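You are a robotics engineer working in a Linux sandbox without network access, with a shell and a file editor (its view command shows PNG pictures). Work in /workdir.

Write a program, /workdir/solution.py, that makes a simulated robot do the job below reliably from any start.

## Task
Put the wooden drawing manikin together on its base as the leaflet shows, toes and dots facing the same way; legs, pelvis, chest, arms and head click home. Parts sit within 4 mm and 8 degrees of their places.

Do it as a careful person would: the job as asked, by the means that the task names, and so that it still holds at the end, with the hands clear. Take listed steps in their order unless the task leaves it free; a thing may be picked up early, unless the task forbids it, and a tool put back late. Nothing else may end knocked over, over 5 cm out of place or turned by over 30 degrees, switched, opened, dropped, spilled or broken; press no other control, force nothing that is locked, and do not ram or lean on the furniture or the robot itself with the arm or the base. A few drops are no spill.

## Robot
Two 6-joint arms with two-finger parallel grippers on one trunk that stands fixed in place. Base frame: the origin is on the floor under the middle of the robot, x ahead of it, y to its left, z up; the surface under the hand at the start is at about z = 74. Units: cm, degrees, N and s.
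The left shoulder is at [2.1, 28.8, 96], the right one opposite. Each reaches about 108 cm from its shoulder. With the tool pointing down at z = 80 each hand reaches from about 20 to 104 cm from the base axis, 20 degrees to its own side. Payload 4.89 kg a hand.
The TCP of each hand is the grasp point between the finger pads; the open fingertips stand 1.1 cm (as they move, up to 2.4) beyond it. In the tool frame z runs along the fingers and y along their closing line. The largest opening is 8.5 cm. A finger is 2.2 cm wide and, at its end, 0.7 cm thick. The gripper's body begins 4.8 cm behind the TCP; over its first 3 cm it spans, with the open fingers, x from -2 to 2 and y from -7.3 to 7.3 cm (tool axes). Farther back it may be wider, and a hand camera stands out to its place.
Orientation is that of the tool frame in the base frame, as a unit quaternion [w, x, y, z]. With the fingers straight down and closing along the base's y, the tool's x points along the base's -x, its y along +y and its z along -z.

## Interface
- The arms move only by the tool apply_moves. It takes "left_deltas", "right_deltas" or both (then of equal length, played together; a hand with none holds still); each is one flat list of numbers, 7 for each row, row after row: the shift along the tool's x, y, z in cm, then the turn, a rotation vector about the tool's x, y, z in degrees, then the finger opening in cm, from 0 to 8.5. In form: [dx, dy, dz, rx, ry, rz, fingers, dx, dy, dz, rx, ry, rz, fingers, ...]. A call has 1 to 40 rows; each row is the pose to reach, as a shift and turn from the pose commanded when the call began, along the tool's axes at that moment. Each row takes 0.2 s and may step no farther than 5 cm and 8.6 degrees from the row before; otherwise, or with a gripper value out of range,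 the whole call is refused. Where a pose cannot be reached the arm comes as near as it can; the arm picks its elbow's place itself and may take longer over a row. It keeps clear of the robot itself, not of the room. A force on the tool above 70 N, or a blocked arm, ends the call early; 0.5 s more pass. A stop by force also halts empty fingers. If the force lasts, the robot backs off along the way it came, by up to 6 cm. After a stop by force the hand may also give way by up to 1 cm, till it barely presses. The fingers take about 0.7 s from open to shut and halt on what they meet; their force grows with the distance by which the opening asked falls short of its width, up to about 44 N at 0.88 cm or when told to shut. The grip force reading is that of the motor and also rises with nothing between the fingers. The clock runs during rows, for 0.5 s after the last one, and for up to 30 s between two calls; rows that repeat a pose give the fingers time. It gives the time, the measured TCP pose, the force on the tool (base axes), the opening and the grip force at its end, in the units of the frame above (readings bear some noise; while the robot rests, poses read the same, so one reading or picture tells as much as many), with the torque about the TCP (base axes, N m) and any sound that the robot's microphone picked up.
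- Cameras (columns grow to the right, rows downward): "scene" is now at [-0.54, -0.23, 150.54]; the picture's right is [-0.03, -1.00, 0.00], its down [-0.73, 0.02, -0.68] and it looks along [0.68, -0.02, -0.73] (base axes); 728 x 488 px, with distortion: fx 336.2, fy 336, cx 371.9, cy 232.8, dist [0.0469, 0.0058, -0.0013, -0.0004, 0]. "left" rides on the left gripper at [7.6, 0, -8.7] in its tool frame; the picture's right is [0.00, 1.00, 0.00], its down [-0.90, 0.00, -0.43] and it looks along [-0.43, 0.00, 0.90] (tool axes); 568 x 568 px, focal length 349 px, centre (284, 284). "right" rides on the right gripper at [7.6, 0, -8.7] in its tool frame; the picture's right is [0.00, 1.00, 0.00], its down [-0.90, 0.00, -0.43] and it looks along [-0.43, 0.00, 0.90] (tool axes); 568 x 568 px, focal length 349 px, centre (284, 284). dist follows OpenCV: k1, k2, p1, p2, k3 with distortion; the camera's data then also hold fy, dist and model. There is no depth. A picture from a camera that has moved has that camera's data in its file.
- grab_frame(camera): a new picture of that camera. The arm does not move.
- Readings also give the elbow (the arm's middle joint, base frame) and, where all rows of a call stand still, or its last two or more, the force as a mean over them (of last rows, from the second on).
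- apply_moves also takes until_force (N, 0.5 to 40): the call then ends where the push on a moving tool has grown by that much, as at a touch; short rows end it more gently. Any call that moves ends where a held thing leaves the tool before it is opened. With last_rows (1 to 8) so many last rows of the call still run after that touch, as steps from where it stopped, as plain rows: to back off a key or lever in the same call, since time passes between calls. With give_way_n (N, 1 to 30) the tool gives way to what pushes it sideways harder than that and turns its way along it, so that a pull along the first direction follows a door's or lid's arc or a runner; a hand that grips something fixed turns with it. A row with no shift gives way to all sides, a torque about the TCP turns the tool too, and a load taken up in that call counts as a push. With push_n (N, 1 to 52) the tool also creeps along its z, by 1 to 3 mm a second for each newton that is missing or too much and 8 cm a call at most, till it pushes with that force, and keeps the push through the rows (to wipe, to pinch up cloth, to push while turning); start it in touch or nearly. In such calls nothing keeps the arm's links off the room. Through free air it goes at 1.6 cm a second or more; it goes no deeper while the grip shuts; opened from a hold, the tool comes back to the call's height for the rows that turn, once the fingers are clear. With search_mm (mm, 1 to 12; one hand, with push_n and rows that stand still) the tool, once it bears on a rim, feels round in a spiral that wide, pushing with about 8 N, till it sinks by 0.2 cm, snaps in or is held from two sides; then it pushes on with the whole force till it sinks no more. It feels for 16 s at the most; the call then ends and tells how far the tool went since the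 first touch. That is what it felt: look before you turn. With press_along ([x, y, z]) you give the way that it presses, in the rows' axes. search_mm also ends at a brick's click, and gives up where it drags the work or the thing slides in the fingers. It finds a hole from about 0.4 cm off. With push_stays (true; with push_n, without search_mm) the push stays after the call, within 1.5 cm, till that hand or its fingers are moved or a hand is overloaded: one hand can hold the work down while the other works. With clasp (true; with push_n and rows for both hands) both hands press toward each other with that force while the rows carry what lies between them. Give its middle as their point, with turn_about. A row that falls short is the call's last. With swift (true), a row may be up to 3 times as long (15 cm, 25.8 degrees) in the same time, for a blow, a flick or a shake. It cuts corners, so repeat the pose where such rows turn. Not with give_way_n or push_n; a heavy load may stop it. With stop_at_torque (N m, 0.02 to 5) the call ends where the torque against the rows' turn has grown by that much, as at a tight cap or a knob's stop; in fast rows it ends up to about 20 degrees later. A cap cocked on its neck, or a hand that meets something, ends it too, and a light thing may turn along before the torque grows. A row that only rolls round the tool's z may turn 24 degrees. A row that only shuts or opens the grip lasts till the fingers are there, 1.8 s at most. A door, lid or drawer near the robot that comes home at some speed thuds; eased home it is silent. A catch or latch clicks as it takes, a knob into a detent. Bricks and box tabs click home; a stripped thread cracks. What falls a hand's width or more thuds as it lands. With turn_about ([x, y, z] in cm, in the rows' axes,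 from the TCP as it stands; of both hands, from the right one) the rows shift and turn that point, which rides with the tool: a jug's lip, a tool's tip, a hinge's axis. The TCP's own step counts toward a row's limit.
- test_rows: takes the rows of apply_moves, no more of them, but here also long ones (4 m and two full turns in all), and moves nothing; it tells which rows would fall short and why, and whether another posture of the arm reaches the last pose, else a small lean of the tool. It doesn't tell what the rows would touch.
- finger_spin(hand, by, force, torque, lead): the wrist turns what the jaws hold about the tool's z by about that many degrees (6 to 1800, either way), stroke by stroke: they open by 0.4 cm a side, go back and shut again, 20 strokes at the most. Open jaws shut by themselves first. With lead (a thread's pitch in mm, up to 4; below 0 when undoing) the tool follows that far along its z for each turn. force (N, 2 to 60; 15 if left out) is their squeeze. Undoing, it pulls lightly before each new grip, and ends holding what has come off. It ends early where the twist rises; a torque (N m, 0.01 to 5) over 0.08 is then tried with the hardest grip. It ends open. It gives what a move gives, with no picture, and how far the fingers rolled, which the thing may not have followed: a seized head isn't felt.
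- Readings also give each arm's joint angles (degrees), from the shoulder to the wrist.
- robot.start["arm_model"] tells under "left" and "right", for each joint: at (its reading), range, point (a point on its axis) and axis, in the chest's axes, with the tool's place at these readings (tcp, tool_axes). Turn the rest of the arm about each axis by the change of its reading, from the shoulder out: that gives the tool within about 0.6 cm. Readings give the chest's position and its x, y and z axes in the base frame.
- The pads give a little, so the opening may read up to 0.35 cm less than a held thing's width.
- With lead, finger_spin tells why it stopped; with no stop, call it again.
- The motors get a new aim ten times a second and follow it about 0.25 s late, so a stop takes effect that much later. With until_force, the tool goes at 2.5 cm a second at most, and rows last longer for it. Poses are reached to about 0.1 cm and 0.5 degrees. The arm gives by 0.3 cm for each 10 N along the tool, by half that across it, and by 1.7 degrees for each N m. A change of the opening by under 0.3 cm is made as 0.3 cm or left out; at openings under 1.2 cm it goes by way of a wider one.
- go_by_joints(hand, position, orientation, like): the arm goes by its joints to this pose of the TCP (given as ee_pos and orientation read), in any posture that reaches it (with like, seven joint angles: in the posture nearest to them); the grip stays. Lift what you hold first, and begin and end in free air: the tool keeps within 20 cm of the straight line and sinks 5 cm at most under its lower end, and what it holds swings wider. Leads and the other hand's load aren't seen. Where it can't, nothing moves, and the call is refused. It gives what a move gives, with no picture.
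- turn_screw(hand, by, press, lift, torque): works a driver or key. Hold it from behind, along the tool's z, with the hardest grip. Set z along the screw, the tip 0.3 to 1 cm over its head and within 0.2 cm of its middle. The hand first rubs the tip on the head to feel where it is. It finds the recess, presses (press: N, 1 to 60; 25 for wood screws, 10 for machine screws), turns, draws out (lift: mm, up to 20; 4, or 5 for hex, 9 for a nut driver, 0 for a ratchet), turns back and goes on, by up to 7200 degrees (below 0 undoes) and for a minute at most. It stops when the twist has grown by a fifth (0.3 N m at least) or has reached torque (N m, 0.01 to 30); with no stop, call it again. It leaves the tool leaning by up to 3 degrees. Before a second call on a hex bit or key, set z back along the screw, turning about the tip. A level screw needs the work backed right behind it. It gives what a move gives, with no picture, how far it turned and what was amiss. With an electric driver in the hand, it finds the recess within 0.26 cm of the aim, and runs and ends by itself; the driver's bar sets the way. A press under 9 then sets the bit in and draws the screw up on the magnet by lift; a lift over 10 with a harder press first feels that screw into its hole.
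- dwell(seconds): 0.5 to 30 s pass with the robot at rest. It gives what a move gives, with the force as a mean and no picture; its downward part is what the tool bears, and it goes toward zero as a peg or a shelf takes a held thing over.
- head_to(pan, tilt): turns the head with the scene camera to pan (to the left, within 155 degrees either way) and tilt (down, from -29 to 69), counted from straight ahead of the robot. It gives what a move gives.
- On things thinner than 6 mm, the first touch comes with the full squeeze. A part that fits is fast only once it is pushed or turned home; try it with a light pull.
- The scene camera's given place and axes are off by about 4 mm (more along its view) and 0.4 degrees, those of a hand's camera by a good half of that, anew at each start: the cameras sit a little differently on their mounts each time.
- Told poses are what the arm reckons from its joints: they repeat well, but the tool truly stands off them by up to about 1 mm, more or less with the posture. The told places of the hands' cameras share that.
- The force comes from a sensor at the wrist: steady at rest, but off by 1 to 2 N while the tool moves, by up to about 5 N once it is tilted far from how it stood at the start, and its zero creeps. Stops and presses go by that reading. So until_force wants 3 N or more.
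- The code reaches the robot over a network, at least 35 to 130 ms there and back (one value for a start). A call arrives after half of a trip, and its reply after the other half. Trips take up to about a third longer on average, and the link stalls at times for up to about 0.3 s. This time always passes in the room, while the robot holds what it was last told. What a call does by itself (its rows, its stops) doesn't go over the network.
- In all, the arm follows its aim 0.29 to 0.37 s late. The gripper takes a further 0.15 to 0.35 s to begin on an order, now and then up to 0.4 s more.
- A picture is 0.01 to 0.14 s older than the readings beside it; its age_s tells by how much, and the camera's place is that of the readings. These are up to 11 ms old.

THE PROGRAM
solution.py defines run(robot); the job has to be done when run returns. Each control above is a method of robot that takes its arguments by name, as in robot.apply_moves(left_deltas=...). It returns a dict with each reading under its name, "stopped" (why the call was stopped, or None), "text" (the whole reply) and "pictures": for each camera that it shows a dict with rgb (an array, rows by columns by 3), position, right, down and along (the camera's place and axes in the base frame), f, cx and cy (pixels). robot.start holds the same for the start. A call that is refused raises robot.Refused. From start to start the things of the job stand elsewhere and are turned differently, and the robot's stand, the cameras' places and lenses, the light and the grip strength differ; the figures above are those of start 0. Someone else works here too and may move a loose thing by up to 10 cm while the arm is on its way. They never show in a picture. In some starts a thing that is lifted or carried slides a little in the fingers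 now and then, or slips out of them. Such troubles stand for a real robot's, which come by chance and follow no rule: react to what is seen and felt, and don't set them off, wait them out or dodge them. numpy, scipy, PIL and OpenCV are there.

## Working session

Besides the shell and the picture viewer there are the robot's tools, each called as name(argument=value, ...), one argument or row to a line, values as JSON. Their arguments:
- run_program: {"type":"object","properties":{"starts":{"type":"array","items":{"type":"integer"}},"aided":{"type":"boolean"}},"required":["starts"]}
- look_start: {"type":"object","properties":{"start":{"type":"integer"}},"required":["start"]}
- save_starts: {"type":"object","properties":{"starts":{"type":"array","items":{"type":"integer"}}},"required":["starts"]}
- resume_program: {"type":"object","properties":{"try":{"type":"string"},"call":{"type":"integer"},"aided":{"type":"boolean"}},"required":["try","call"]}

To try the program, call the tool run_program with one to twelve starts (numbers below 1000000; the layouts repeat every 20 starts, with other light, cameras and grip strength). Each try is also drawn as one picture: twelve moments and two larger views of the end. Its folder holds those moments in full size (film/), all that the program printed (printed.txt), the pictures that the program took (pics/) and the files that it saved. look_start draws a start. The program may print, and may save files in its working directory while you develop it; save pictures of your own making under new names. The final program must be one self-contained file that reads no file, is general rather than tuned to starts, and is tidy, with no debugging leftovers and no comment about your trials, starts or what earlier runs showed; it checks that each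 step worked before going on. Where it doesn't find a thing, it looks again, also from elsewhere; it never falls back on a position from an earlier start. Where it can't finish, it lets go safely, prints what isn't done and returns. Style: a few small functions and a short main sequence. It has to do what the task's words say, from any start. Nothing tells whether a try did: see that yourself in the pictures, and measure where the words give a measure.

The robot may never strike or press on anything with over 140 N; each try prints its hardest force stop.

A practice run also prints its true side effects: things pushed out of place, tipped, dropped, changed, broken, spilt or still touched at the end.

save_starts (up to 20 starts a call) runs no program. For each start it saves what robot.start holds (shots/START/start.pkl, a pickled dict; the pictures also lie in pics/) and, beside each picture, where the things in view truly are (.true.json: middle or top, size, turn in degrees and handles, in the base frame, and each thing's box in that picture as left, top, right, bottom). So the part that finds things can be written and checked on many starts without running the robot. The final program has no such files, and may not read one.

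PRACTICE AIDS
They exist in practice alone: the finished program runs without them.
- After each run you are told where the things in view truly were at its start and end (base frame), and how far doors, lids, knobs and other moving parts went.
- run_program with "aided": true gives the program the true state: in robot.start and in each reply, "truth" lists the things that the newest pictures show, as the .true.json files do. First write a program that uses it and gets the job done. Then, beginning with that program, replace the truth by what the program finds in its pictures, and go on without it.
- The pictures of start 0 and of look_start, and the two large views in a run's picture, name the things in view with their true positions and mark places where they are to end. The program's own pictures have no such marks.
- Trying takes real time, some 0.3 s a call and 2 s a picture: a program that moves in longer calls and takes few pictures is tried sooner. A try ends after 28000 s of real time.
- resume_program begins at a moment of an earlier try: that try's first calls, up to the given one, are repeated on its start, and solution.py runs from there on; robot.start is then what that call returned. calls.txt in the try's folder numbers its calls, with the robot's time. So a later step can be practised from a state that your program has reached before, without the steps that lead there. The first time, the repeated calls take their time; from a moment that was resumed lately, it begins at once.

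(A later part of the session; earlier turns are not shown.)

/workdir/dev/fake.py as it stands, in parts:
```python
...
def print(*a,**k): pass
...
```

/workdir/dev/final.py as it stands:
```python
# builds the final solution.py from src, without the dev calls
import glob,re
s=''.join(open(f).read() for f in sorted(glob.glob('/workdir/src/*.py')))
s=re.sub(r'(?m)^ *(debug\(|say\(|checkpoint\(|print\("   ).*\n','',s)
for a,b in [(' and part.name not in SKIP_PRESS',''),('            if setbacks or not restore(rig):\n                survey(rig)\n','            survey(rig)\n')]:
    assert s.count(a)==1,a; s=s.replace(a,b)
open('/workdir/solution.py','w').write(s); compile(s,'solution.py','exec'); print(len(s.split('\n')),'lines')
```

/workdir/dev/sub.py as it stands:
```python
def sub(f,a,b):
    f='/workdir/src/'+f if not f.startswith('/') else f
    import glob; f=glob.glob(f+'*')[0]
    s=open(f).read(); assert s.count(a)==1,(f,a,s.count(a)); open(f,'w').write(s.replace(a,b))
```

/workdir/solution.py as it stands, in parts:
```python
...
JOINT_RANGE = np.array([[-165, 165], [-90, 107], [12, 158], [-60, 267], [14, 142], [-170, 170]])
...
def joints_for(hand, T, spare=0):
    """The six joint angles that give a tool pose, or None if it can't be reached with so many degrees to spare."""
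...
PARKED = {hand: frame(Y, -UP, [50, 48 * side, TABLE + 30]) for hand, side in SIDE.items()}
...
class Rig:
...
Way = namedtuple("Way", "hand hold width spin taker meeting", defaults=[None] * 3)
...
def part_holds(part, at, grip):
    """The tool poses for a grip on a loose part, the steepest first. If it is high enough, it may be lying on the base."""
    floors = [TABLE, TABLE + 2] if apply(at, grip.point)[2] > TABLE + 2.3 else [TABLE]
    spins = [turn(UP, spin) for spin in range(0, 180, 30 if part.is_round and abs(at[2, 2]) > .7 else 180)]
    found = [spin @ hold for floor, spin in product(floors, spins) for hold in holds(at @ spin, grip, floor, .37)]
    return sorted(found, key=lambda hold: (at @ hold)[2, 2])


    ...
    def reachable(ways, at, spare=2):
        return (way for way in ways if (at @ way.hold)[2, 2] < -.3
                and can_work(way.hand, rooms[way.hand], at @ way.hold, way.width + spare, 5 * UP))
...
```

```bash
cd /workdir && sed -n 465,945p solution.py
```

```text
    others = search(Body(part, at, HELD), first[1:], views, motions) if first[0].match < .75 else []
    return max([first, *map(fitted, others)], key=lambda bodies: bodies[0].match + .1 * (bodies is first))


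# ---------------------------------------------------------------- moving and looking

DETOURS = [(0, 0, 0), (0, 0, 8), (0, 0, 18), (0, 0, 30), (0, 0, 40), (-14, 0, 8), (0, 16, 8), (0, -16, 8), (-24, 0, 22)]
PARKED = {hand: frame(Y, -UP, [50, 48 * side, TABLE + 30]) for hand, side in SIDE.items()}
EMPTY = .7  # fingers that shut farther than this hold no part
ALL_ROUND = np.array([0, 30, -30, 60, -60, 90, -90, 120, -120, 150, -150, 180])


class Rig:
    """The robot, and what it knows of the things round it."""

    def __init__(self, robot):
        self.robot, self.reading, self.heard = robot, robot.start, ""
        self.asked = dict.fromkeys(SIDE, 8.5)
        self.commanded = {hand: (self.tool(hand), 1) for hand in SIDE}
        self.mount_error = dict.fromkeys(SIDE, np.eye(4))
        self.loose, self.held, self.lay = {}, {}, {}
        self.base, self.done, self.faults = None, 0, []
        self.leaflet, self.work_area = np.zeros((0, 3)), None

    def figure(self, spread=STANDING):
        return Body(figure_of(self.done), self.base, spread)

    def things(self):
        return self.loose if self.base is None else {**self.loose, figure_of(self.done): self.base}

    def tool(self, hand):
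        w, x, y, z = self.reading[hand + "_orientation"]
        return pose(Rotation.from_quat([x, y, z, w]).as_matrix(), self.reading[hand + "_ee_pos"])

    def joints(self, hand):
        return np.delete(self.reading[hand + "_joint angles"], 2)

    def opening(self, hand):
        return self.reading[hand + "_gripper_width"]

    def force(self, hand):
        return np.array(self.reading[hand + "_contact_force"])

    def clicked(self):
        return "snap" in self.heard

    def play(self, hand, poses, **options):
        """Takes the tool through poses that lie a row apart; False if it was stopped.

        Rows count from the commanded pose. The readings scatter round it, so it is kept as their running mean.
        """
        for first in range(0, len(poses), 22):
            some, (commanded, count) = poses[first:first + 22], self.commanded[hand]
            steps = [untwist(inv(commanded) @ T) for T in some + some[-1:] * 2]
            rows = [np.r_[v[:3], np.degrees(v[3:]), self.asked[hand]] for v in steps]
            try:
                self.reading = self.robot.apply_moves(**{hand + "_deltas": np.ravel(rows).tolist()}, **options)
            except self.robot.Refused as refusal:
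                raise Trouble(f"a move was refused: {refusal}")
            self.heard += str(self.reading.get("heard", ""))
            on_course = not self.reading["stopped"] and np.all(apart(some[-1], self.tool(hand)) < [.3, 1.5])
            count = min(count + 1, 12) if on_course else 1
            self.commanded[hand] = some[-1] @ twist(untwist(inv(some[-1]) @ self.tool(hand)) / count), count
            self.check_loads()
            if self.reading["stopped"]:
                return False
        return True

    def check_loads(self):
        """Raises Dropped if fingers that held a part have shut on nothing."""
        if "left the tool" in str(self.reading["stopped"]):
            self.reading = {**self.robot.dwell(seconds=1), "stopped": self.reading["stopped"]}
        for hand in self.held:
            if self.opening(hand) < EMPTY:
                raise Dropped(f"the {self.held.pop(hand)[0].name} is no longer in the fingers")

    def glide(self, hand, goal, step=1.5, **options):
        """Takes the tool along a straight line; False if it was stopped."""
        start = self.commanded[hand][0]
        count = int(np.max(apart(start, goal) / [step, 3])) + 1
        way = untwist(inv(start) @ goal)
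        return self.play(hand, [start @ twist(way * (k + 1) / count) for k in range(count)], **options)

    def nudge(self, hand, by, **options):
        return self.glide(hand, shift(by) @ self.commanded[hand][0], **options)

    def set_fingers(self, hand, opening):
        self.asked[hand] = float(np.clip(opening, 0, 8.5))
        self.play(hand, [self.commanded[hand][0]] * 2)

    def look(self, hand):
        picture = self.robot.grab_frame(camera=hand)["pictures"][hand]
        fingers = [apply(self.tool(h), piece) for h in SIDE for piece in hand_pieces(self.opening(h))]
        ahead = [piece for piece in fingers if np.min((piece - picture["position"]) @ picture["along"]) > 1]
        return View(picture, self.mount_error[hand], ahead)

    def load(self, hand):
        """Balls that cover a hand and what it holds."""
        balls = hand_balls(self.opening(hand))
        if hand in self.held:
            part, in_hand = self.held[hand]
            balls = np.vstack([balls, np.insert(apply(in_hand, part.skin[::9]), 3, .3, 1)])
        return balls

    def room(self, hand, ignore=None, other_joints=None, berth=0):
        """A function that tells how much room an arm has at given joint angles, with given balls for its hand.

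        The figure counts as wider by the berth.
        """
        things = [apply(at, part.skin) for part, at in self.things().items() if part is not ignore]
        things += [apply(self.base @ part.place, part.skin[::9]) + berth * side
                   for part in ORDER[:self.done] for side in (X, -X, Y, -Y, UP) if berth]
        tree = cKDTree(np.vstack([self.leaflet, [0, 0, 0], *things]))
        other = np.zeros((1, 4)) if other_joints is None else arm_balls(OTHER[hand], other_joints, self.load(OTHER[hand]))

        def gap(joints, tool_balls):
            if joints is None:
                return -np.inf
            balls = arm_balls(hand, joints, tool_balls)
            return np.min([tree.query(balls[:, :3], distance_upper_bound=11)[0], balls[:, 2] - TABLE + .3,
                           np.min(cdist(balls[:, :3], other[:, :3]) - 1.4 * other[:, 3], 1)] - balls[:, 3])
        return gap

    def route(self, hand, goal):
        """Tool poses along a clear way to the goal, the closer together the less room there is, or None."""
        start, gap, balls = self.tool(hand), self.room(hand, None, self.joints(OTHER[hand])), self.load(hand)
        end_gaps = np.array([gap(self.joints(hand), balls), gap(joints_for(hand, goal), balls)])
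        stops = [shift(by) @ T for T in (start, goal) for by in DETOURS + [-9 * T[:3, 2]]]
        angles = [self.joints(hand)] + [joints_for(hand, T) for T in stops[1:]]

        def between(i, j, straight, share):
            T = posture(hand, angles[i] + share * (angles[j] - angles[i]))[1]
            return pose(T[:3, :3], (stops[i] + share * (stops[j] - stops[i]))[:3, 3]) if straight else T

        @cache
        def stretch(i, j, straight):
            poses, share, last = [], 0, angles[i]
            while share < 1:
                T = between(i, j, straight, share)
                q = joints_for(hand, T, -3)
                room = gap(q, balls)
                if room < min(2, *(end_gaps - .3 + .2 * norm((T - [start, goal])[:, :3, 3], axis=1))) or norm(q - last) > 30:
                    return None
                poses, last = poses + [T], q
                length = 100 * np.max(apart(T, between(i, j, straight, share + .01)) / [1, 1.8])
                share += min(np.clip(room, .5, 3.8) / (length + .01), 10 / (np.abs(angles[j] - angles[i]).max() + .01))
            return poses

        def cost(path):
            points = np.array([stops[i][:3, 3] for i in path])
            off_table = (self.work_area.find_simplex(points[:, :2]) < 0).sum() if hand in self.held else 0
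            return norm(np.diff(points, axis=0), axis=1).sum() + 30 * off_table

        n, usable = len(stops) // 2, [i for i, q in enumerate(angles) if q is not None and end_gaps[1] > 0]
        paths = [list(dict.fromkeys([0, i, j, n])) for i, j in product(usable, usable) if i < n <= j]
        for straight, path in product((True, False), sorted(paths, key=cost)):
            if all(stretch(i, j, straight) for i, j in zip(path, path[1:])):
                return [T for i, j in zip(path, path[1:]) for T in stretch(i, j, straight)][1:] + [goal]
        return None

    def travel(self, hand, goal, poses=None):
        """Takes the tool through free air to the goal."""
        poses = poses or self.route(hand, goal)
        if poses is None:
            raise Trouble(f"the {hand} hand has no clear way")
        if not self.play(hand, poses) or np.any(apart(self.tool(hand), goal) > [1, 3]):
            raise Trouble(f"the {hand} hand did not arrive: {self.reading['stopped']}")

    def park(self, hand):
        """Takes a hand out of the way; the other one goes first if it bars the way."""
        if np.any(apart(self.tool(hand), PARKED[hand]) > [2, 5]):
            if not (poses := self.route(hand, PARKED[hand])):
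                self.travel(OTHER[hand], PARKED[OTHER[hand]])
            self.travel(hand, PARKED[hand], poses)

    def view_of(self, hand, target, distances, bearings, dips):
        """Looks at the target with an empty hand's camera, from the first of these places that it can get to."""
        gap = self.room(hand, None, self.joints(OTHER[hand]))
        for distance, bearing, dip in product(distances, bearings, dips):
            look = turn(UP, bearing) @ turn(Y, dip)
            goal = shift(target) @ look @ shift(-distance * X) @ turn(Y, -13) @ frame(UP, X, 0) @ inv(CAMERA)
            if gap(joints_for(hand, goal), hand_balls(8.5)) > 2 and (poses := self.route(hand, goal)):
                self.travel(hand, goal, poses)
                if self.asked[hand] < 8.5:
                    self.set_fingers(hand, 8.5)
                return self.look(hand)
        raise Trouble(f"the {hand} camera can't get a view")


# ---------------------------------------------------------------- finding things

def wood_masks(view):
    """The pixels of pale wood and of stained wood, told by their tint against what lies round them."""
    ground = cv2.medianBlur(view.rgb[4::8, 4::8].astype(np.uint8), 35)
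    ground = cv2.resize(ground, view.rgb.shape[1::-1]).astype(np.float32)
    r, g, b = np.log((cv2.GaussianBlur(view.rgb, (0, 0), .8) + 10) / (ground + 10)).transpose(2, 0, 1)
    stained = cv2.medianBlur(((r - b > .25) & (r - g > .08 + .5 * (g - b))).astype(np.uint8), 7) > 0
    return (r - b + .5 * g > .26) & ~stained, stained


def patches(mask):
    solid = cv2.morphologyEx(mask.astype(np.uint8), cv2.MORPH_OPEN, None)
    count, labels, stats, _ = cv2.connectedComponentsWithStats(solid)
    return [labels == k for k in range(1, count) if stats[k, cv2.CC_STAT_AREA] > 150]


def cover(view, pieces, at=np.eye(4), grow=0):
    """The pixels in which these pieces show, without their pins and holes."""
    image = np.zeros(view.rgb.shape[:2], np.uint8)
    for stuff, points in view.facing(pieces, at):
        if stuff != STEEL:
            paint(image, view.pixels(points), int(stuff != HOLE))
    return cv2.dilate(image, None, iterations=grow) > 0


def guesses(view, patch, parts):
    """The parts and resting poses whose shapes are most like a patch of the picture."""
    centre = np.argwhere(patch).mean(0)[::-1]
    spot = view.on_plane(centre, TABLE + 1.2)
    scale = 5 * apply(inv(view.camera), spot)[2] / view.focal
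    image = cv2.warpAffine(patch.astype(np.float32), np.c_[np.eye(2) * scale, 80 - centre * scale], (160, 160))
    ranked = []
    for part, rest in ((part, rest) for part in parts for rest in part.rests):
        half, tries = int(part.radius * 6.5) + 3, []
        for yaw in range(0, 360, 12):
            at = shift(spot - 1.2 * UP) @ turn(UP, yaw) @ rest
            shape = np.zeros((2 * half, 2 * half), np.float32)
            for points in (points for stuff, points in part.pieces if stuff != STEEL):
                paint(shape, (view.pixels(apply(at, points)) - centre) * scale + half, 1)
            if not .25 < shape.sum() / (image.sum() + 1) < 2:
                break
            _, shared, _, corner = cv2.minMaxLoc(cv2.matchTemplate(image, shape, cv2.TM_CCORR))
            moved = view.on_plane(centre + (np.array(corner) + half - 80) / scale, spot[2]) - spot
            tries.append((shared / (shape.sum() + image.sum() - shared), part, shift(moved) @ at))
        ranked += [b for a, b, c in zip(tries[-1:] + tries, tries, tries[1:] + tries) if b[0] >= max(a[0], c[0])]
    ranked.sort(key=lambda guess: -guess[0])
    return [(part, at) for k, (_, part, at) in enumerate(ranked)
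            if sum(p is part and np.allclose(T[2], at[2]) for _, p, T in ranked[:k]) < 2][:10]


def sight_parts(rig, view):
    """Which loose parts lie where in a picture, as (certainty, body)."""
    taken = [cover(view, part.pieces, rig.base @ part.place, 4) for part in ORDER[:rig.done]]
    taken += [cover(view, view.fingers), cover(view, [(WOOD, rig.leaflet)])]
    todo, found = patches(wood_masks(view)[0] & ~np.any(taken, 0)), []
    while todo:
        patch, rated = todo.pop(), []
        for body in (Body(part, at, LYING) for part, at in guesses(view, patch, ORDER[rig.done:])):
            fit([body], [view], (8, 5, 3, 2, 2))
            shape = cover(view, body.part.pieces, body.at)
            steepness = unit(view.camera[:3, 3] - body.guess[:3, 3])[2]
            rated.append(((body.match * steepness) ** .5 * (shape & patch).sum() / (shape | patch).sum(), body))
        certainty, body = max(rated, key=lambda pair: pair[0], default=(0, None))
        if certainty > .4 and body.match > .55:
            found.append((certainty, body))
            todo += patches(patch & ~cover(view, body.part.pieces, body.at, 2))
    return found


def sight_base(view, done):
    """Where a picture shows the base, as (certainty, body): empty pockets are dark, and the parts on it are pale."""
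    pale = [p for part in ORDER[:done] for p in apply(part.place, part.skin[::20])]
    dark = [leg.place[:3, 3] + [0, y, .6] for leg in ORDER[done:2] for y in np.linspace(-2.8, .6, 12)]

    def contrast(at):
        return pick_out(view.rgb, view.pixels(apply(at, pale + dark))).sum(1) @ np.repeat([1, -1], [len(pale), len(dark)])

    found = []
    for patch in patches(wood_masks(view)[1]):
        for _, at in guesses(view, patch, [BASE])[:1]:
            disc = Body(BASE, at, STANDING)
            fit([disc], [view])
            body = Body(figure_of(done), max((disc.at @ turn(UP, yaw) for yaw in range(0, 360, 3)), key=contrast), STANDING)
            fit([body], [view], (5, 3, 2, 2))
            shape = cover(view, BASE.pieces[:1], body.at)
            whole = view.inside(view.pixels(apply(body.at, BASE.skin))).mean()
            found.append((body.match ** .5 * whole * (shape & patch).sum() / (shape | patch).sum(), body))
    return found


def find_leaflet(views):
    """The pose of the leaflet: on a map of the table, the foot of its board is a band full of edges on plain ground."""
    cells, busy = np.insert(np.moveaxis(np.mgrid[70:119:.5, -70:80:.5], 0, -1), 2, TABLE, -1), 0
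    for view in views:
        edges = cv2.Canny(cv2.GaussianBlur(view.rgb.mean(2), (0, 0), 1.2).astype(np.uint8), 20, 50)
        near = (cv2.dilate(edges, None, iterations=5) / 255 - .45) * ~cover(view, view.fingers, grow=9)
        busy = busy + pick_out(near, view.pixels(cells)) * view.inside(view.pixels(cells))
    found = []
    for angle in range(-40, 41):
        x, y = np.tensordot(turn(UP, -angle)[:2, :2], np.mgrid[-25:25.5:.5, -25:25.5:.5], 1)
        band, around = ((x > -.7 - by) & (x < 4) & (np.abs(y) < 21.5 + by) for by in (0, 3))
        scores = cv2.filter2D(np.sign(busy), -1, 2. * band - around, borderType=cv2.BORDER_CONSTANT)
        found.append((scores.max(), shift(cells.reshape(-1, 3)[scores.argmax()]) @ turn(UP, angle)))
    return max(found, key=lambda pair: pair[0])[1]


def right_way_round(part, at, views):
    """The pose of a block, turned about if its dot shows on the back or is missing on the front."""
    def evidence(T):
        dot = apply(T, DOTS[part])
        marks = apply(T, np.array([0 * X, X, -X, UP, -UP]) * .65 + DOTS[part])
        shades = [pick_out(view.rgb, view.pixels(marks)).sum(1) for view in views
                  if unit(dot - view.camera[:3, 3]) @ T[:3, 1] > .3]
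        return sum(.7 - shade[0] / np.median(shade) for shade in shades)
    return max((at, at @ turn(UP, 180)), key=evidence) if part in DOTS else at


# ---------------------------------------------------------------- choosing grips and spots

HOVER = 1.2
FACING = -112
Way = namedtuple("Way", "hand hold width spin taker meeting", defaults=[None] * 3)


def holds(at, grip, floor, bite):
    """Tool poses, in a part's axes, that grip it so far from the pads' edges, with the tips just clear of the floor."""
    point, grain = apply(at, grip.point), at[:3, :3] @ unit(grip.grain)
    line = heading(at[:3, 0]) if abs(grain[2]) > .7 else heading(grain) + 90
    height = point[2] - floor - .2
    for lean, spin in product(sorted(range(-70, 71, 5), key=abs), (90, -90)):
        axes = turn(UP, line + spin) @ turn(Y, lean) @ frame(Y, -UP, 0)
        sin, cos = abs(axes[2, 0]), abs(axes[2, 2])
        from_side = min(1.1, height / (2 * sin + 1e-6))
        from_tip = min(1.5, (height - from_side * sin) / cos)
        on_pad = [np.sign(axes[2, 0]) * (from_side - 1.1), 0, fingertip(grip.width) - from_tip]
        if min(from_side, from_tip) > bite:
            yield inv(at) @ shift(point) @ axes @ inv(shift(on_pad))


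def part_holds(part, at, grip):
    """The tool poses for a grip on a loose part, the steepest first. If it is high enough, it may be lying on the base."""
    floors = [TABLE, TABLE + 2] if apply(at, grip.point)[2] > TABLE + 2.3 else [TABLE]
    spins = [turn(UP, spin) for spin in range(0, 180, 30 if part.is_round and abs(at[2, 2]) > .7 else 180)]
    found = [spin @ hold for floor, spin in product(floors, spins) for hold in holds(at @ spin, grip, floor, .37)]
    return sorted(found, key=lambda hold: (at @ hold)[2, 2])


def spare_grips(part, at):
    """The places where the fingers would meet a loose part squarely from both sides, the nearest to its middle first."""
    grips = []
    for T in (turn(UP, angle) @ at for angle in range(0, 180, 10)):
        skin = apply(T, part.skin)
        for x in np.arange(skin[:, 0].min(), skin[:, 0].max(), .7):
            slab, around = (skin[np.abs(skin[:, 0] - x) < half] for half in (.7, 1.5))
            a, b = (slab[side * slab[:, 1] > np.max(side * slab[:, 1]) - .15].mean(0) for side in (-1, 1))
            width = np.ptp(around[:, 1])
            if 1.2 < width < min(7, norm(b - a) + .5) and unit(b - a)[1] > .97:
                grips.append(Grip(apply(inv(T), (a + b) / 2), T[0, :3], width))
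    return sorted(grips, key=lambda grip: norm(grip.point - part.middle))


def base_holds():
    """Tool poses, in the base's axes, with one finger in a pocket and the other, a little lower, on the rim."""
    for roll, grip in product((8, 13), POCKET_GRIPS):
        side = np.sign(grip.point[0])
        wall = shift([2.38 * side, 0, 1.25])
        for hold in holds(np.eye(4), grip, 1.08, 0):
            yield wall @ turn(Y, roll * side) @ inv(wall) @ hold


def can_work(hand, gap, tool, opening, way_out):
    """Whether the hand fits at a pose, and can leave it by this shift."""
    stops = [joints_for(hand, T, 5) for T in (tool, shift(way_out) @ tool)]
    return all(q is not None for q in stops) and all(gap(q, hand_balls(opening)) > .25 for q in stops)


def ways_home(rig, part, at):
    """The ways in which a part that rests as in this pose can be put on the figure, best first."""
    rooms, width, options = {hand: rig.room(hand, part) for hand in SIDE}, part.grip.width, []
    home, spins = rig.base @ part.place, [turn(UP, spin) for spin in range(0, 360, 60 if part.is_round else 360)]
    for hold, spin, hand in product(part_holds(part, at, part.grip), spins, SIDE):
        tool = home @ spin @ hold
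        misses = np.abs(np.subtract(part.slopes, np.degrees(np.arctan2(-tool[2, 2], norm(tool[:2, 2])))))
        camera_sees_figure = hold[0 if part is BENT_ARM else 2, 0] < -.3
        if (misses.min() < 5 and camera_sees_figure and SIDE[hand] * tool[1, 2] < .5
                and can_work(hand, rooms[hand], tool, width, (part.entry + HOVER) * UP)
                and can_work(hand, rooms[hand], tool, width, -4 * tool[:3, 2])):
            cost = misses.argmin() + misses.min() / 50 + (at @ hold)[2, 2] + SIDE[hand] * tool[1, 2] / 2
            options.append((cost, Way(hand, hold, width, spin)))
    return [way for _, way in sorted(options, key=lambda option: option[0])]


def meetings(rig, part, giver, taker):
    """Poses in the air over the table at which a part can pass from one hand to the other."""
    gap = rig.room(giver.hand, part, berth=3)
    for z, y, x, yaw in product((7, 13, 20), (18, -18, 26, -26, 0), (76, 70), (65, 50, 115)):
        at = shift([x, y * SIDE[taker.hand], TABLE + z]) @ turn(UP, yaw * SIDE[giver.hand] - heading(part.underside))
        if can_work(giver.hand, gap, at @ giver.hold, 8.5, 8 * at[:3, :3] @ part.underside):
            beside = rig.room(taker.hand, part, joints_for(giver.hand, at @ giver.hold), berth=3)
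            if can_work(taker.hand, beside, at @ taker.hold, 8.5, -9 * at[:3, :3] @ part.underside):
                yield at


def ways_on(rig, part, at):
    """The ways home, and after them, for a limb with its underside up, those in which the other hand takes it over."""
    yield from ways_home(rig, part, at)
    if part in LIMBS and at[2, :3] @ part.underside > .5:
        grip, takers = SECOND_GRIPS[part], ways_home(rig, part, shift(TABLE * UP) @ part.rests[0])
        for giver in (Way(hand, hold, grip.width) for hold in part_holds(part, at, grip) for hand in SIDE):
            yield from islice((giver._replace(taker=taker, meeting=meeting) for taker in takers if taker.hand != giver.hand
                               for meeting in meetings(rig, part, giver, taker)), 1)


def reach_test(rig, part, berth=3):
    """A function that tells which of some ways can be taken with the part lying at a given pose."""
    rooms = {hand: rig.room(hand, part, berth=berth) for hand in SIDE}

    def reachable(ways, at, spare=2):
        return (way for way in ways if (at @ way.hold)[2, 2] < -.3
                and can_work(way.hand, rooms[way.hand], at @ way.hold, way.width + spare, 5 * UP))
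    return reachable


def ways_to_lift(rig, part):
    """The ways in which a loose part can be taken, by the first grip for which there is room."""
    at, tests = rig.loose[part], [reach_test(rig, part), reach_test(rig, part, berth=0)]
    hands = sorted(SIDE, key=lambda hand: -SIDE[hand] * at[1, 3])
    for grip, reachable in product([part.grip] + spare_grips(part, at), tests):
        if ways := list(reachable([Way(hand, hold, grip.width) for hold in part_holds(part, at, grip) for hand in hands], at)):
            return ways
    return []


def foresee(rig, part):
    """A copy of the rig in which things stand as they will when it is this part's turn."""
    later = copy(rig)
    later.done = ORDER.index(part)
    later.loose = {p: at for p, at in rig.loose.items() if p in ORDER[later.done:]}
    return later


def free_spots(rig, part, at, keep_clear=()):
    """Poses on the table to which a part could be moved, the roomiest and nearest first."""
    things = [(p, T) for p, T in rig.things().items() if p is not part] + list(keep_clear)
    others = cKDTree(np.vstack([apply(T, p.skin[::5])[:, :2] for p, T in things]))
    foot = np.r_[apply(at, part.middle)[:2], apply(at, part.skin)[:, 2].min()]
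    spots = []
    for x, y, spin in product(range(56, 90, 3), range(-42, 43, 3), range(-180, 180, 30)):
        new = shift([x, y, TABLE]) @ turn(UP, spin) @ shift(-foot) @ at
        skin = apply(new, part.skin[::13])[:, :2]
        room = others.query(skin)[0].min() if np.all(rig.work_area.find_simplex(skin) >= 0) else 0
        if room > 2:
            spots.append((norm([x, y] - foot[:2]) / 20 + abs(spin) / 180 - min(room, 6), new))
    return [new for _, new in sorted(spots, key=lambda spot: spot[0])]


def ready_spots(rig, part):
    """The free spots from which a loose part can be put on when its turn comes, if need be resting on another side."""
    later, at = foresee(rig, part), rig.loose[part]
    reachable = reach_test(later, part)
    for rest in [at] + [shift([*at[:2, 3], TABLE]) @ T for T in part.rests if abs(T[2, :3] @ at[2, :3]) < .5]:
        spots = free_spots(rig, part, rest)
        best = spots and list(islice(ways_on(later, part, spots[0]), 4))
        yield from islice((new for new in spots if any(reachable(best, new, spare=3))), 300)


def base_track(start, goal):
    """Poses along which the base is slid to its goal and then turned."""
    way, angle = (goal - start)[:3, 3] * [1, 1, 0], heading((inv(start) @ goal)[:3, 0])
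    return ([shift(way * share) @ start for share in np.linspace(0, 1, int(norm(way)) + 2)]
            + [shift(way) @ start @ turn(UP, a) for a in np.linspace(0, angle, int(abs(angle) / 5) + 2)])


def in_the_way(rig, goal):
    """The loose parts that the base would come near on its way to the goal."""
    track = cKDTree([T[:2, 3] for T in base_track(rig.base, goal)])
    return [part for part, at in rig.loose.items() if track.query(apply(at, part.skin[::3])[:, :2])[0].min() < 9]


def base_goal(rig):
    """A pose of the base at which both hands can work on the figure, with the fewest parts in the way."""
    def cost(goal):
        x, y = goal[:2, 3]
        near_edge = sum(rig.work_area.find_simplex([[x - 2, y], [x - 5, y]]) < 0)
        return 40 * near_edge + 10 * len(in_the_way(rig, goal)) + norm([x - best_x, (y - 3) / 2])

    best_x = np.clip(rig.work_area.min_bound[0] + 17, 73, 77)  # a leg that falls over there stays on the table
    return min((shift([x, y, TABLE]) @ turn(UP, FACING + 90) for x in range(64, 80) for y in range(-3, 15)), key=cost)


# ---------------------------------------------------------------- looking over the table
```

```bash
cd /workdir && cat > /tmp/unused.py <<'E'
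import ast,re,collections
s=open('/workdir/solution.py').read(); t=ast.parse(s)
loads=collections.Counter(n.id for n in ast.walk(t) if isinstance(n,ast.Name) and isinstance(n.ctx,ast.Load))
attrs=collections.Counter(n.attr for n in ast.walk(t) if isinstance(n,ast.Attribute) and isinstance(n.ctx,ast.Load))
for n in t.body:
    names=[]
    if isinstance(n,(ast.FunctionDef,ast.ClassDef)): names=[n.name]
    elif isinstance(n,ast.Assign): names=[m.id for x in n.targets for m in ast.walk(x) if isinstance(m,ast.Name)]
    elif isinstance(n,(ast.Import,ast.ImportFrom)): names=[a.asname or a.name for a in n.names]
    for m in names:
        if not loads[m]: print('unused global',m)
for c in [n for n in t.body if isinstance(n,ast.ClassDef)]:
    for f in c.body:
        if isinstance(f,ast.FunctionDef) and not attrs[f.name] and f.name!='__init__': print('unused method',f.name)
for n in ast.walk(t):
    if isinstance(n,ast.Attribute) and isinstance(n.ctx,ast.Store) and not attrs[n.attr]: print('unused attr',n.attr)
    if isinstance(n,ast.FunctionDef):
        st={m.id for m in ast.walk(n) if isinstance(m,ast.Name) and isinstance(m.ctx,ast.Store)}|{a.arg for a in n.args.args}
        ld={m.id for m in ast.walk(n) if isinstance(m,ast.Name) and isinstance(m.ctx,ast.Load)}
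        for m in st-ld-{'_'}: print('unused local',n.name,m)
import builtins
defined={n.id for n in ast.walk(t) if isinstance(n,ast.Name) and isinstance(n.ctx,ast.Store)}|{n.name for n in ast.walk(t) if isinstance(n,(ast.FunctionDef,ast.ClassDef,ast.ExceptHandler))}|{n.arg for n in ast.walk(t) if isinstance(n,ast.arg)}|{a.asname or a.name for n in ast.walk(t) if isinstance(n,(ast.Import,ast.ImportFrom)) for a in n.names}
print('undefined',set(loads)-defined-set(dir(builtins)))
print('longest line',max(len(l) for l in s.split('\n')), 'longest funcs',sorted([(n.end_lineno-n.lineno,n.name) for n in ast.walk(t) if isinstance(n,ast.FunctionDef)])[-5:])
E
python3 /tmp/unused.py; grep -n "print\|open(\|truth\|debug\|say(\|# " solution.py | grep -v -- "-----"; sed -n '/^def free_hands/,$p' solution.py; awk 'length>125{print FILENAME": "FNR": "length}' solution.py
```

```text
unused global run
undefined set()
longest line 131 longest funcs [(22, 'guesses'), (24, 'slide_base'), (28, 'outline'), (35, 'route'), (39, 'fit')]
84:# A part's axes are those of the finished figure: x to its left, y to its back, z up.
473:EMPTY = .7  # fingers that shut farther than this hold no part
941:    best_x = np.clip(rig.work_area.min_bound[0] + 17, 73, 77)  # a leg that falls over there stays on the table
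947:SWEEPS = [[(68, 33, 0, 88), (68, 8, 0, 88), (86, 10, 0, 72), (82, 36, 0, 72)],  # x, y, bearing and dip, for the left hand
1280:        if (unladen - rig.force(hand))[2] > 2.5:  # the figure hangs on it, so it is in after all
1333:    with suppress(Dropped):  # from here it may well fall into its joint
1338:            press(rig, hand, 3.8 if part in LIMBS else .6)  # sliding down a limb, the fingers come to a thicker piece
1348:    if part is STRAIGHT_ARM:  # it swings in, and leaves room for a finger only beside the waist
1398:        if part is PELVIS:  # the hands can still reach across the figure
1411:            print("Trouble:", trouble)
1415:    print("Not done: " + "; ".join(faults) if faults else "The manikin is together.")
def free_hands(rig):
    """Lays down what the hands hold, and takes them out of the way, as far as they can move."""
    for hand, (part, _) in list(rig.held.items()):
        with suppress(Trouble):
            rig.park(OTHER[hand])
            put_down(rig, hand, free_spots(rig, part, rig.lay[part]))
    for hand in SIDE:
        with suppress(Trouble):
            if hand in rig.held:
                let_down(rig, hand)
            rig.park(hand)


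def build(rig):
    """Puts on the parts that are still loose, in the leaflet's order."""
    if not rig.done:
        place_base(rig)
        calibrate(rig)
    for part in ORDER[rig.done:]:
        if part is PELVIS:  # the hands can still reach across the figure
            for later in list(rig.loose):
                lay_ready(rig, later)
        put_on(rig, part)


def run(robot):
    rig, setbacks = Rig(robot), Counter()
    while rig.done < len(ORDER) and setbacks[rig.done] < 5 and not rig.held:
        try:
            survey(rig)
            build(rig)
        except Trouble as trouble:
            print("Trouble:", trouble)
            setbacks[rig.done] += 1
        free_hands(rig)
    faults = rig.faults + [f"the {part.name} is not on" for part in ORDER[rig.done:]]
    print("Not done: " + "; ".join(faults) if faults else "The manikin is together.")
solution.py: 246: 131
solution.py: 883: 127
solution.py: 1289: 128
```

```bash
cd /workdir && for r in runs/049_start14*; do echo "$r: offs $(grep -c '^   off' $r/log.txt) lifted $(grep -c 'lifted' $r/log.txt) again $(grep -c AGAIN $r/log.txt) maxpress $(grep -o '^press [0-9]*' $r/log.txt | cut -d' ' -f2 | sort -n | tail -1) low: $(grep -E '^[0-9]+ (held|left|before grip|examine)' $r/log.txt | grep -oE '^[0-9]+ [a-z ]+ m=0\.[0-5][0-9]' | tr '\n' ';')"; grep Trouble $r/log.txt; done
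```

```text
runs/049_start140: offs 17 lifted 0 again 0 maxpress 19 low: 
runs/049_start141: offs 19 lifted 1 again 0 maxpress 20 low: 17 before grip bent leg m=0.11;49 held waist ball m=0.59;
Trouble: the bent leg is not where it was
Trouble: the bent leg is no longer in the fingers
runs/049_start142: offs 21 lifted 1 again 0 maxpress 20 low: 10 held straight leg m=0.52;11 held straight leg m=0.57;
Trouble: the base is not where it was
runs/049_start143: offs 26 lifted 3 again 0 maxpress 22 low: 15 held straight leg m=0.54;28 held bent leg m=0.59;29 held bent leg m=0.59;
Trouble: the straight leg is no longer in the fingers
Trouble: the bent leg is no longer in the fingers
runs/049_start144: offs 18 lifted 0 again 0 maxpress 19 low: 16 held bent leg m=0.53;
runs/049_start145: offs 18 lifted 0 again 0 maxpress 16 low: 46 held chest m=0.09;
Trouble: the chest has shifted in the fingers
runs/049_start146: offs 18 lifted 1 again 0 maxpress 19 low: 
runs/049_start147: offs 16 lifted 0 again 0 maxpress 20 low: 6 before grip straight leg m=0.05;
Trouble: the straight leg is not where it was
runs/049_start148: offs 19 lifted 1 again 0 maxpress 17 low: 
Trouble: the bent leg is no longer in the fingers
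Trouble: the bent leg is no longer in the fingers
runs/049_start149: offs 16 lifted 0 again 0 maxpress 18 low: 
```

```bash
cd /workdir/dev && cat > /tmp/s.py <<'E'
import sys; sys.path.insert(0,'/workdir/dev')
from sub import sub
sub('20','''    return q if np.all((q > JOINT_RANGE[:, 0] + spare * np.array([1, 1, 3, 1, .5, 1])) & (q < JOINT_RANGE[:, 1] - spare)) else None
''','''    low, high = JOINT_RANGE[:, 0] + spare * np.array([1, 1, 3, 1, .5, 1]), JOINT_RANGE[:, 1] - spare
    return q if np.all((low < q) & (q < high)) else None
''')
sub('60','''        if ways := list(reachable([Way(hand, hold, grip.width) for hold in part_holds(part, at, grip) for hand in hands], at)):
''','''        options = [Way(hand, hold, grip.width) for hold in part_holds(part, at, grip) for hand in hands]
        if ways := list(reachable(options, at)):
''')
sub('70','''Slides the fingers farther over a thin part that now hangs in its joint: off the table, only their tips could take it.''',
'''Slides the fingers farther over a thin part that hangs in its joint: on the table, only their tips reach it.''')
E
python3 /tmp/s.py; cd /workdir; python3 dev/final.py; python3 /tmp/unused.py; python3 -c "
import solution as s, numpy as np
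print(s.joints_for('left', s.PARKED['left'], 5))"; cp solution.py dev/final_050.py
```

```text
1418 lines
unused global run
undefined set()
longest line 125 longest funcs [(22, 'guesses'), (24, 'slide_base'), (28, 'outline'), (35, 'route'), (39, 'fit')]
[-25.32807827  -7.54954605 112.22579664 104.67625059  90.
 -25.32807827]
```

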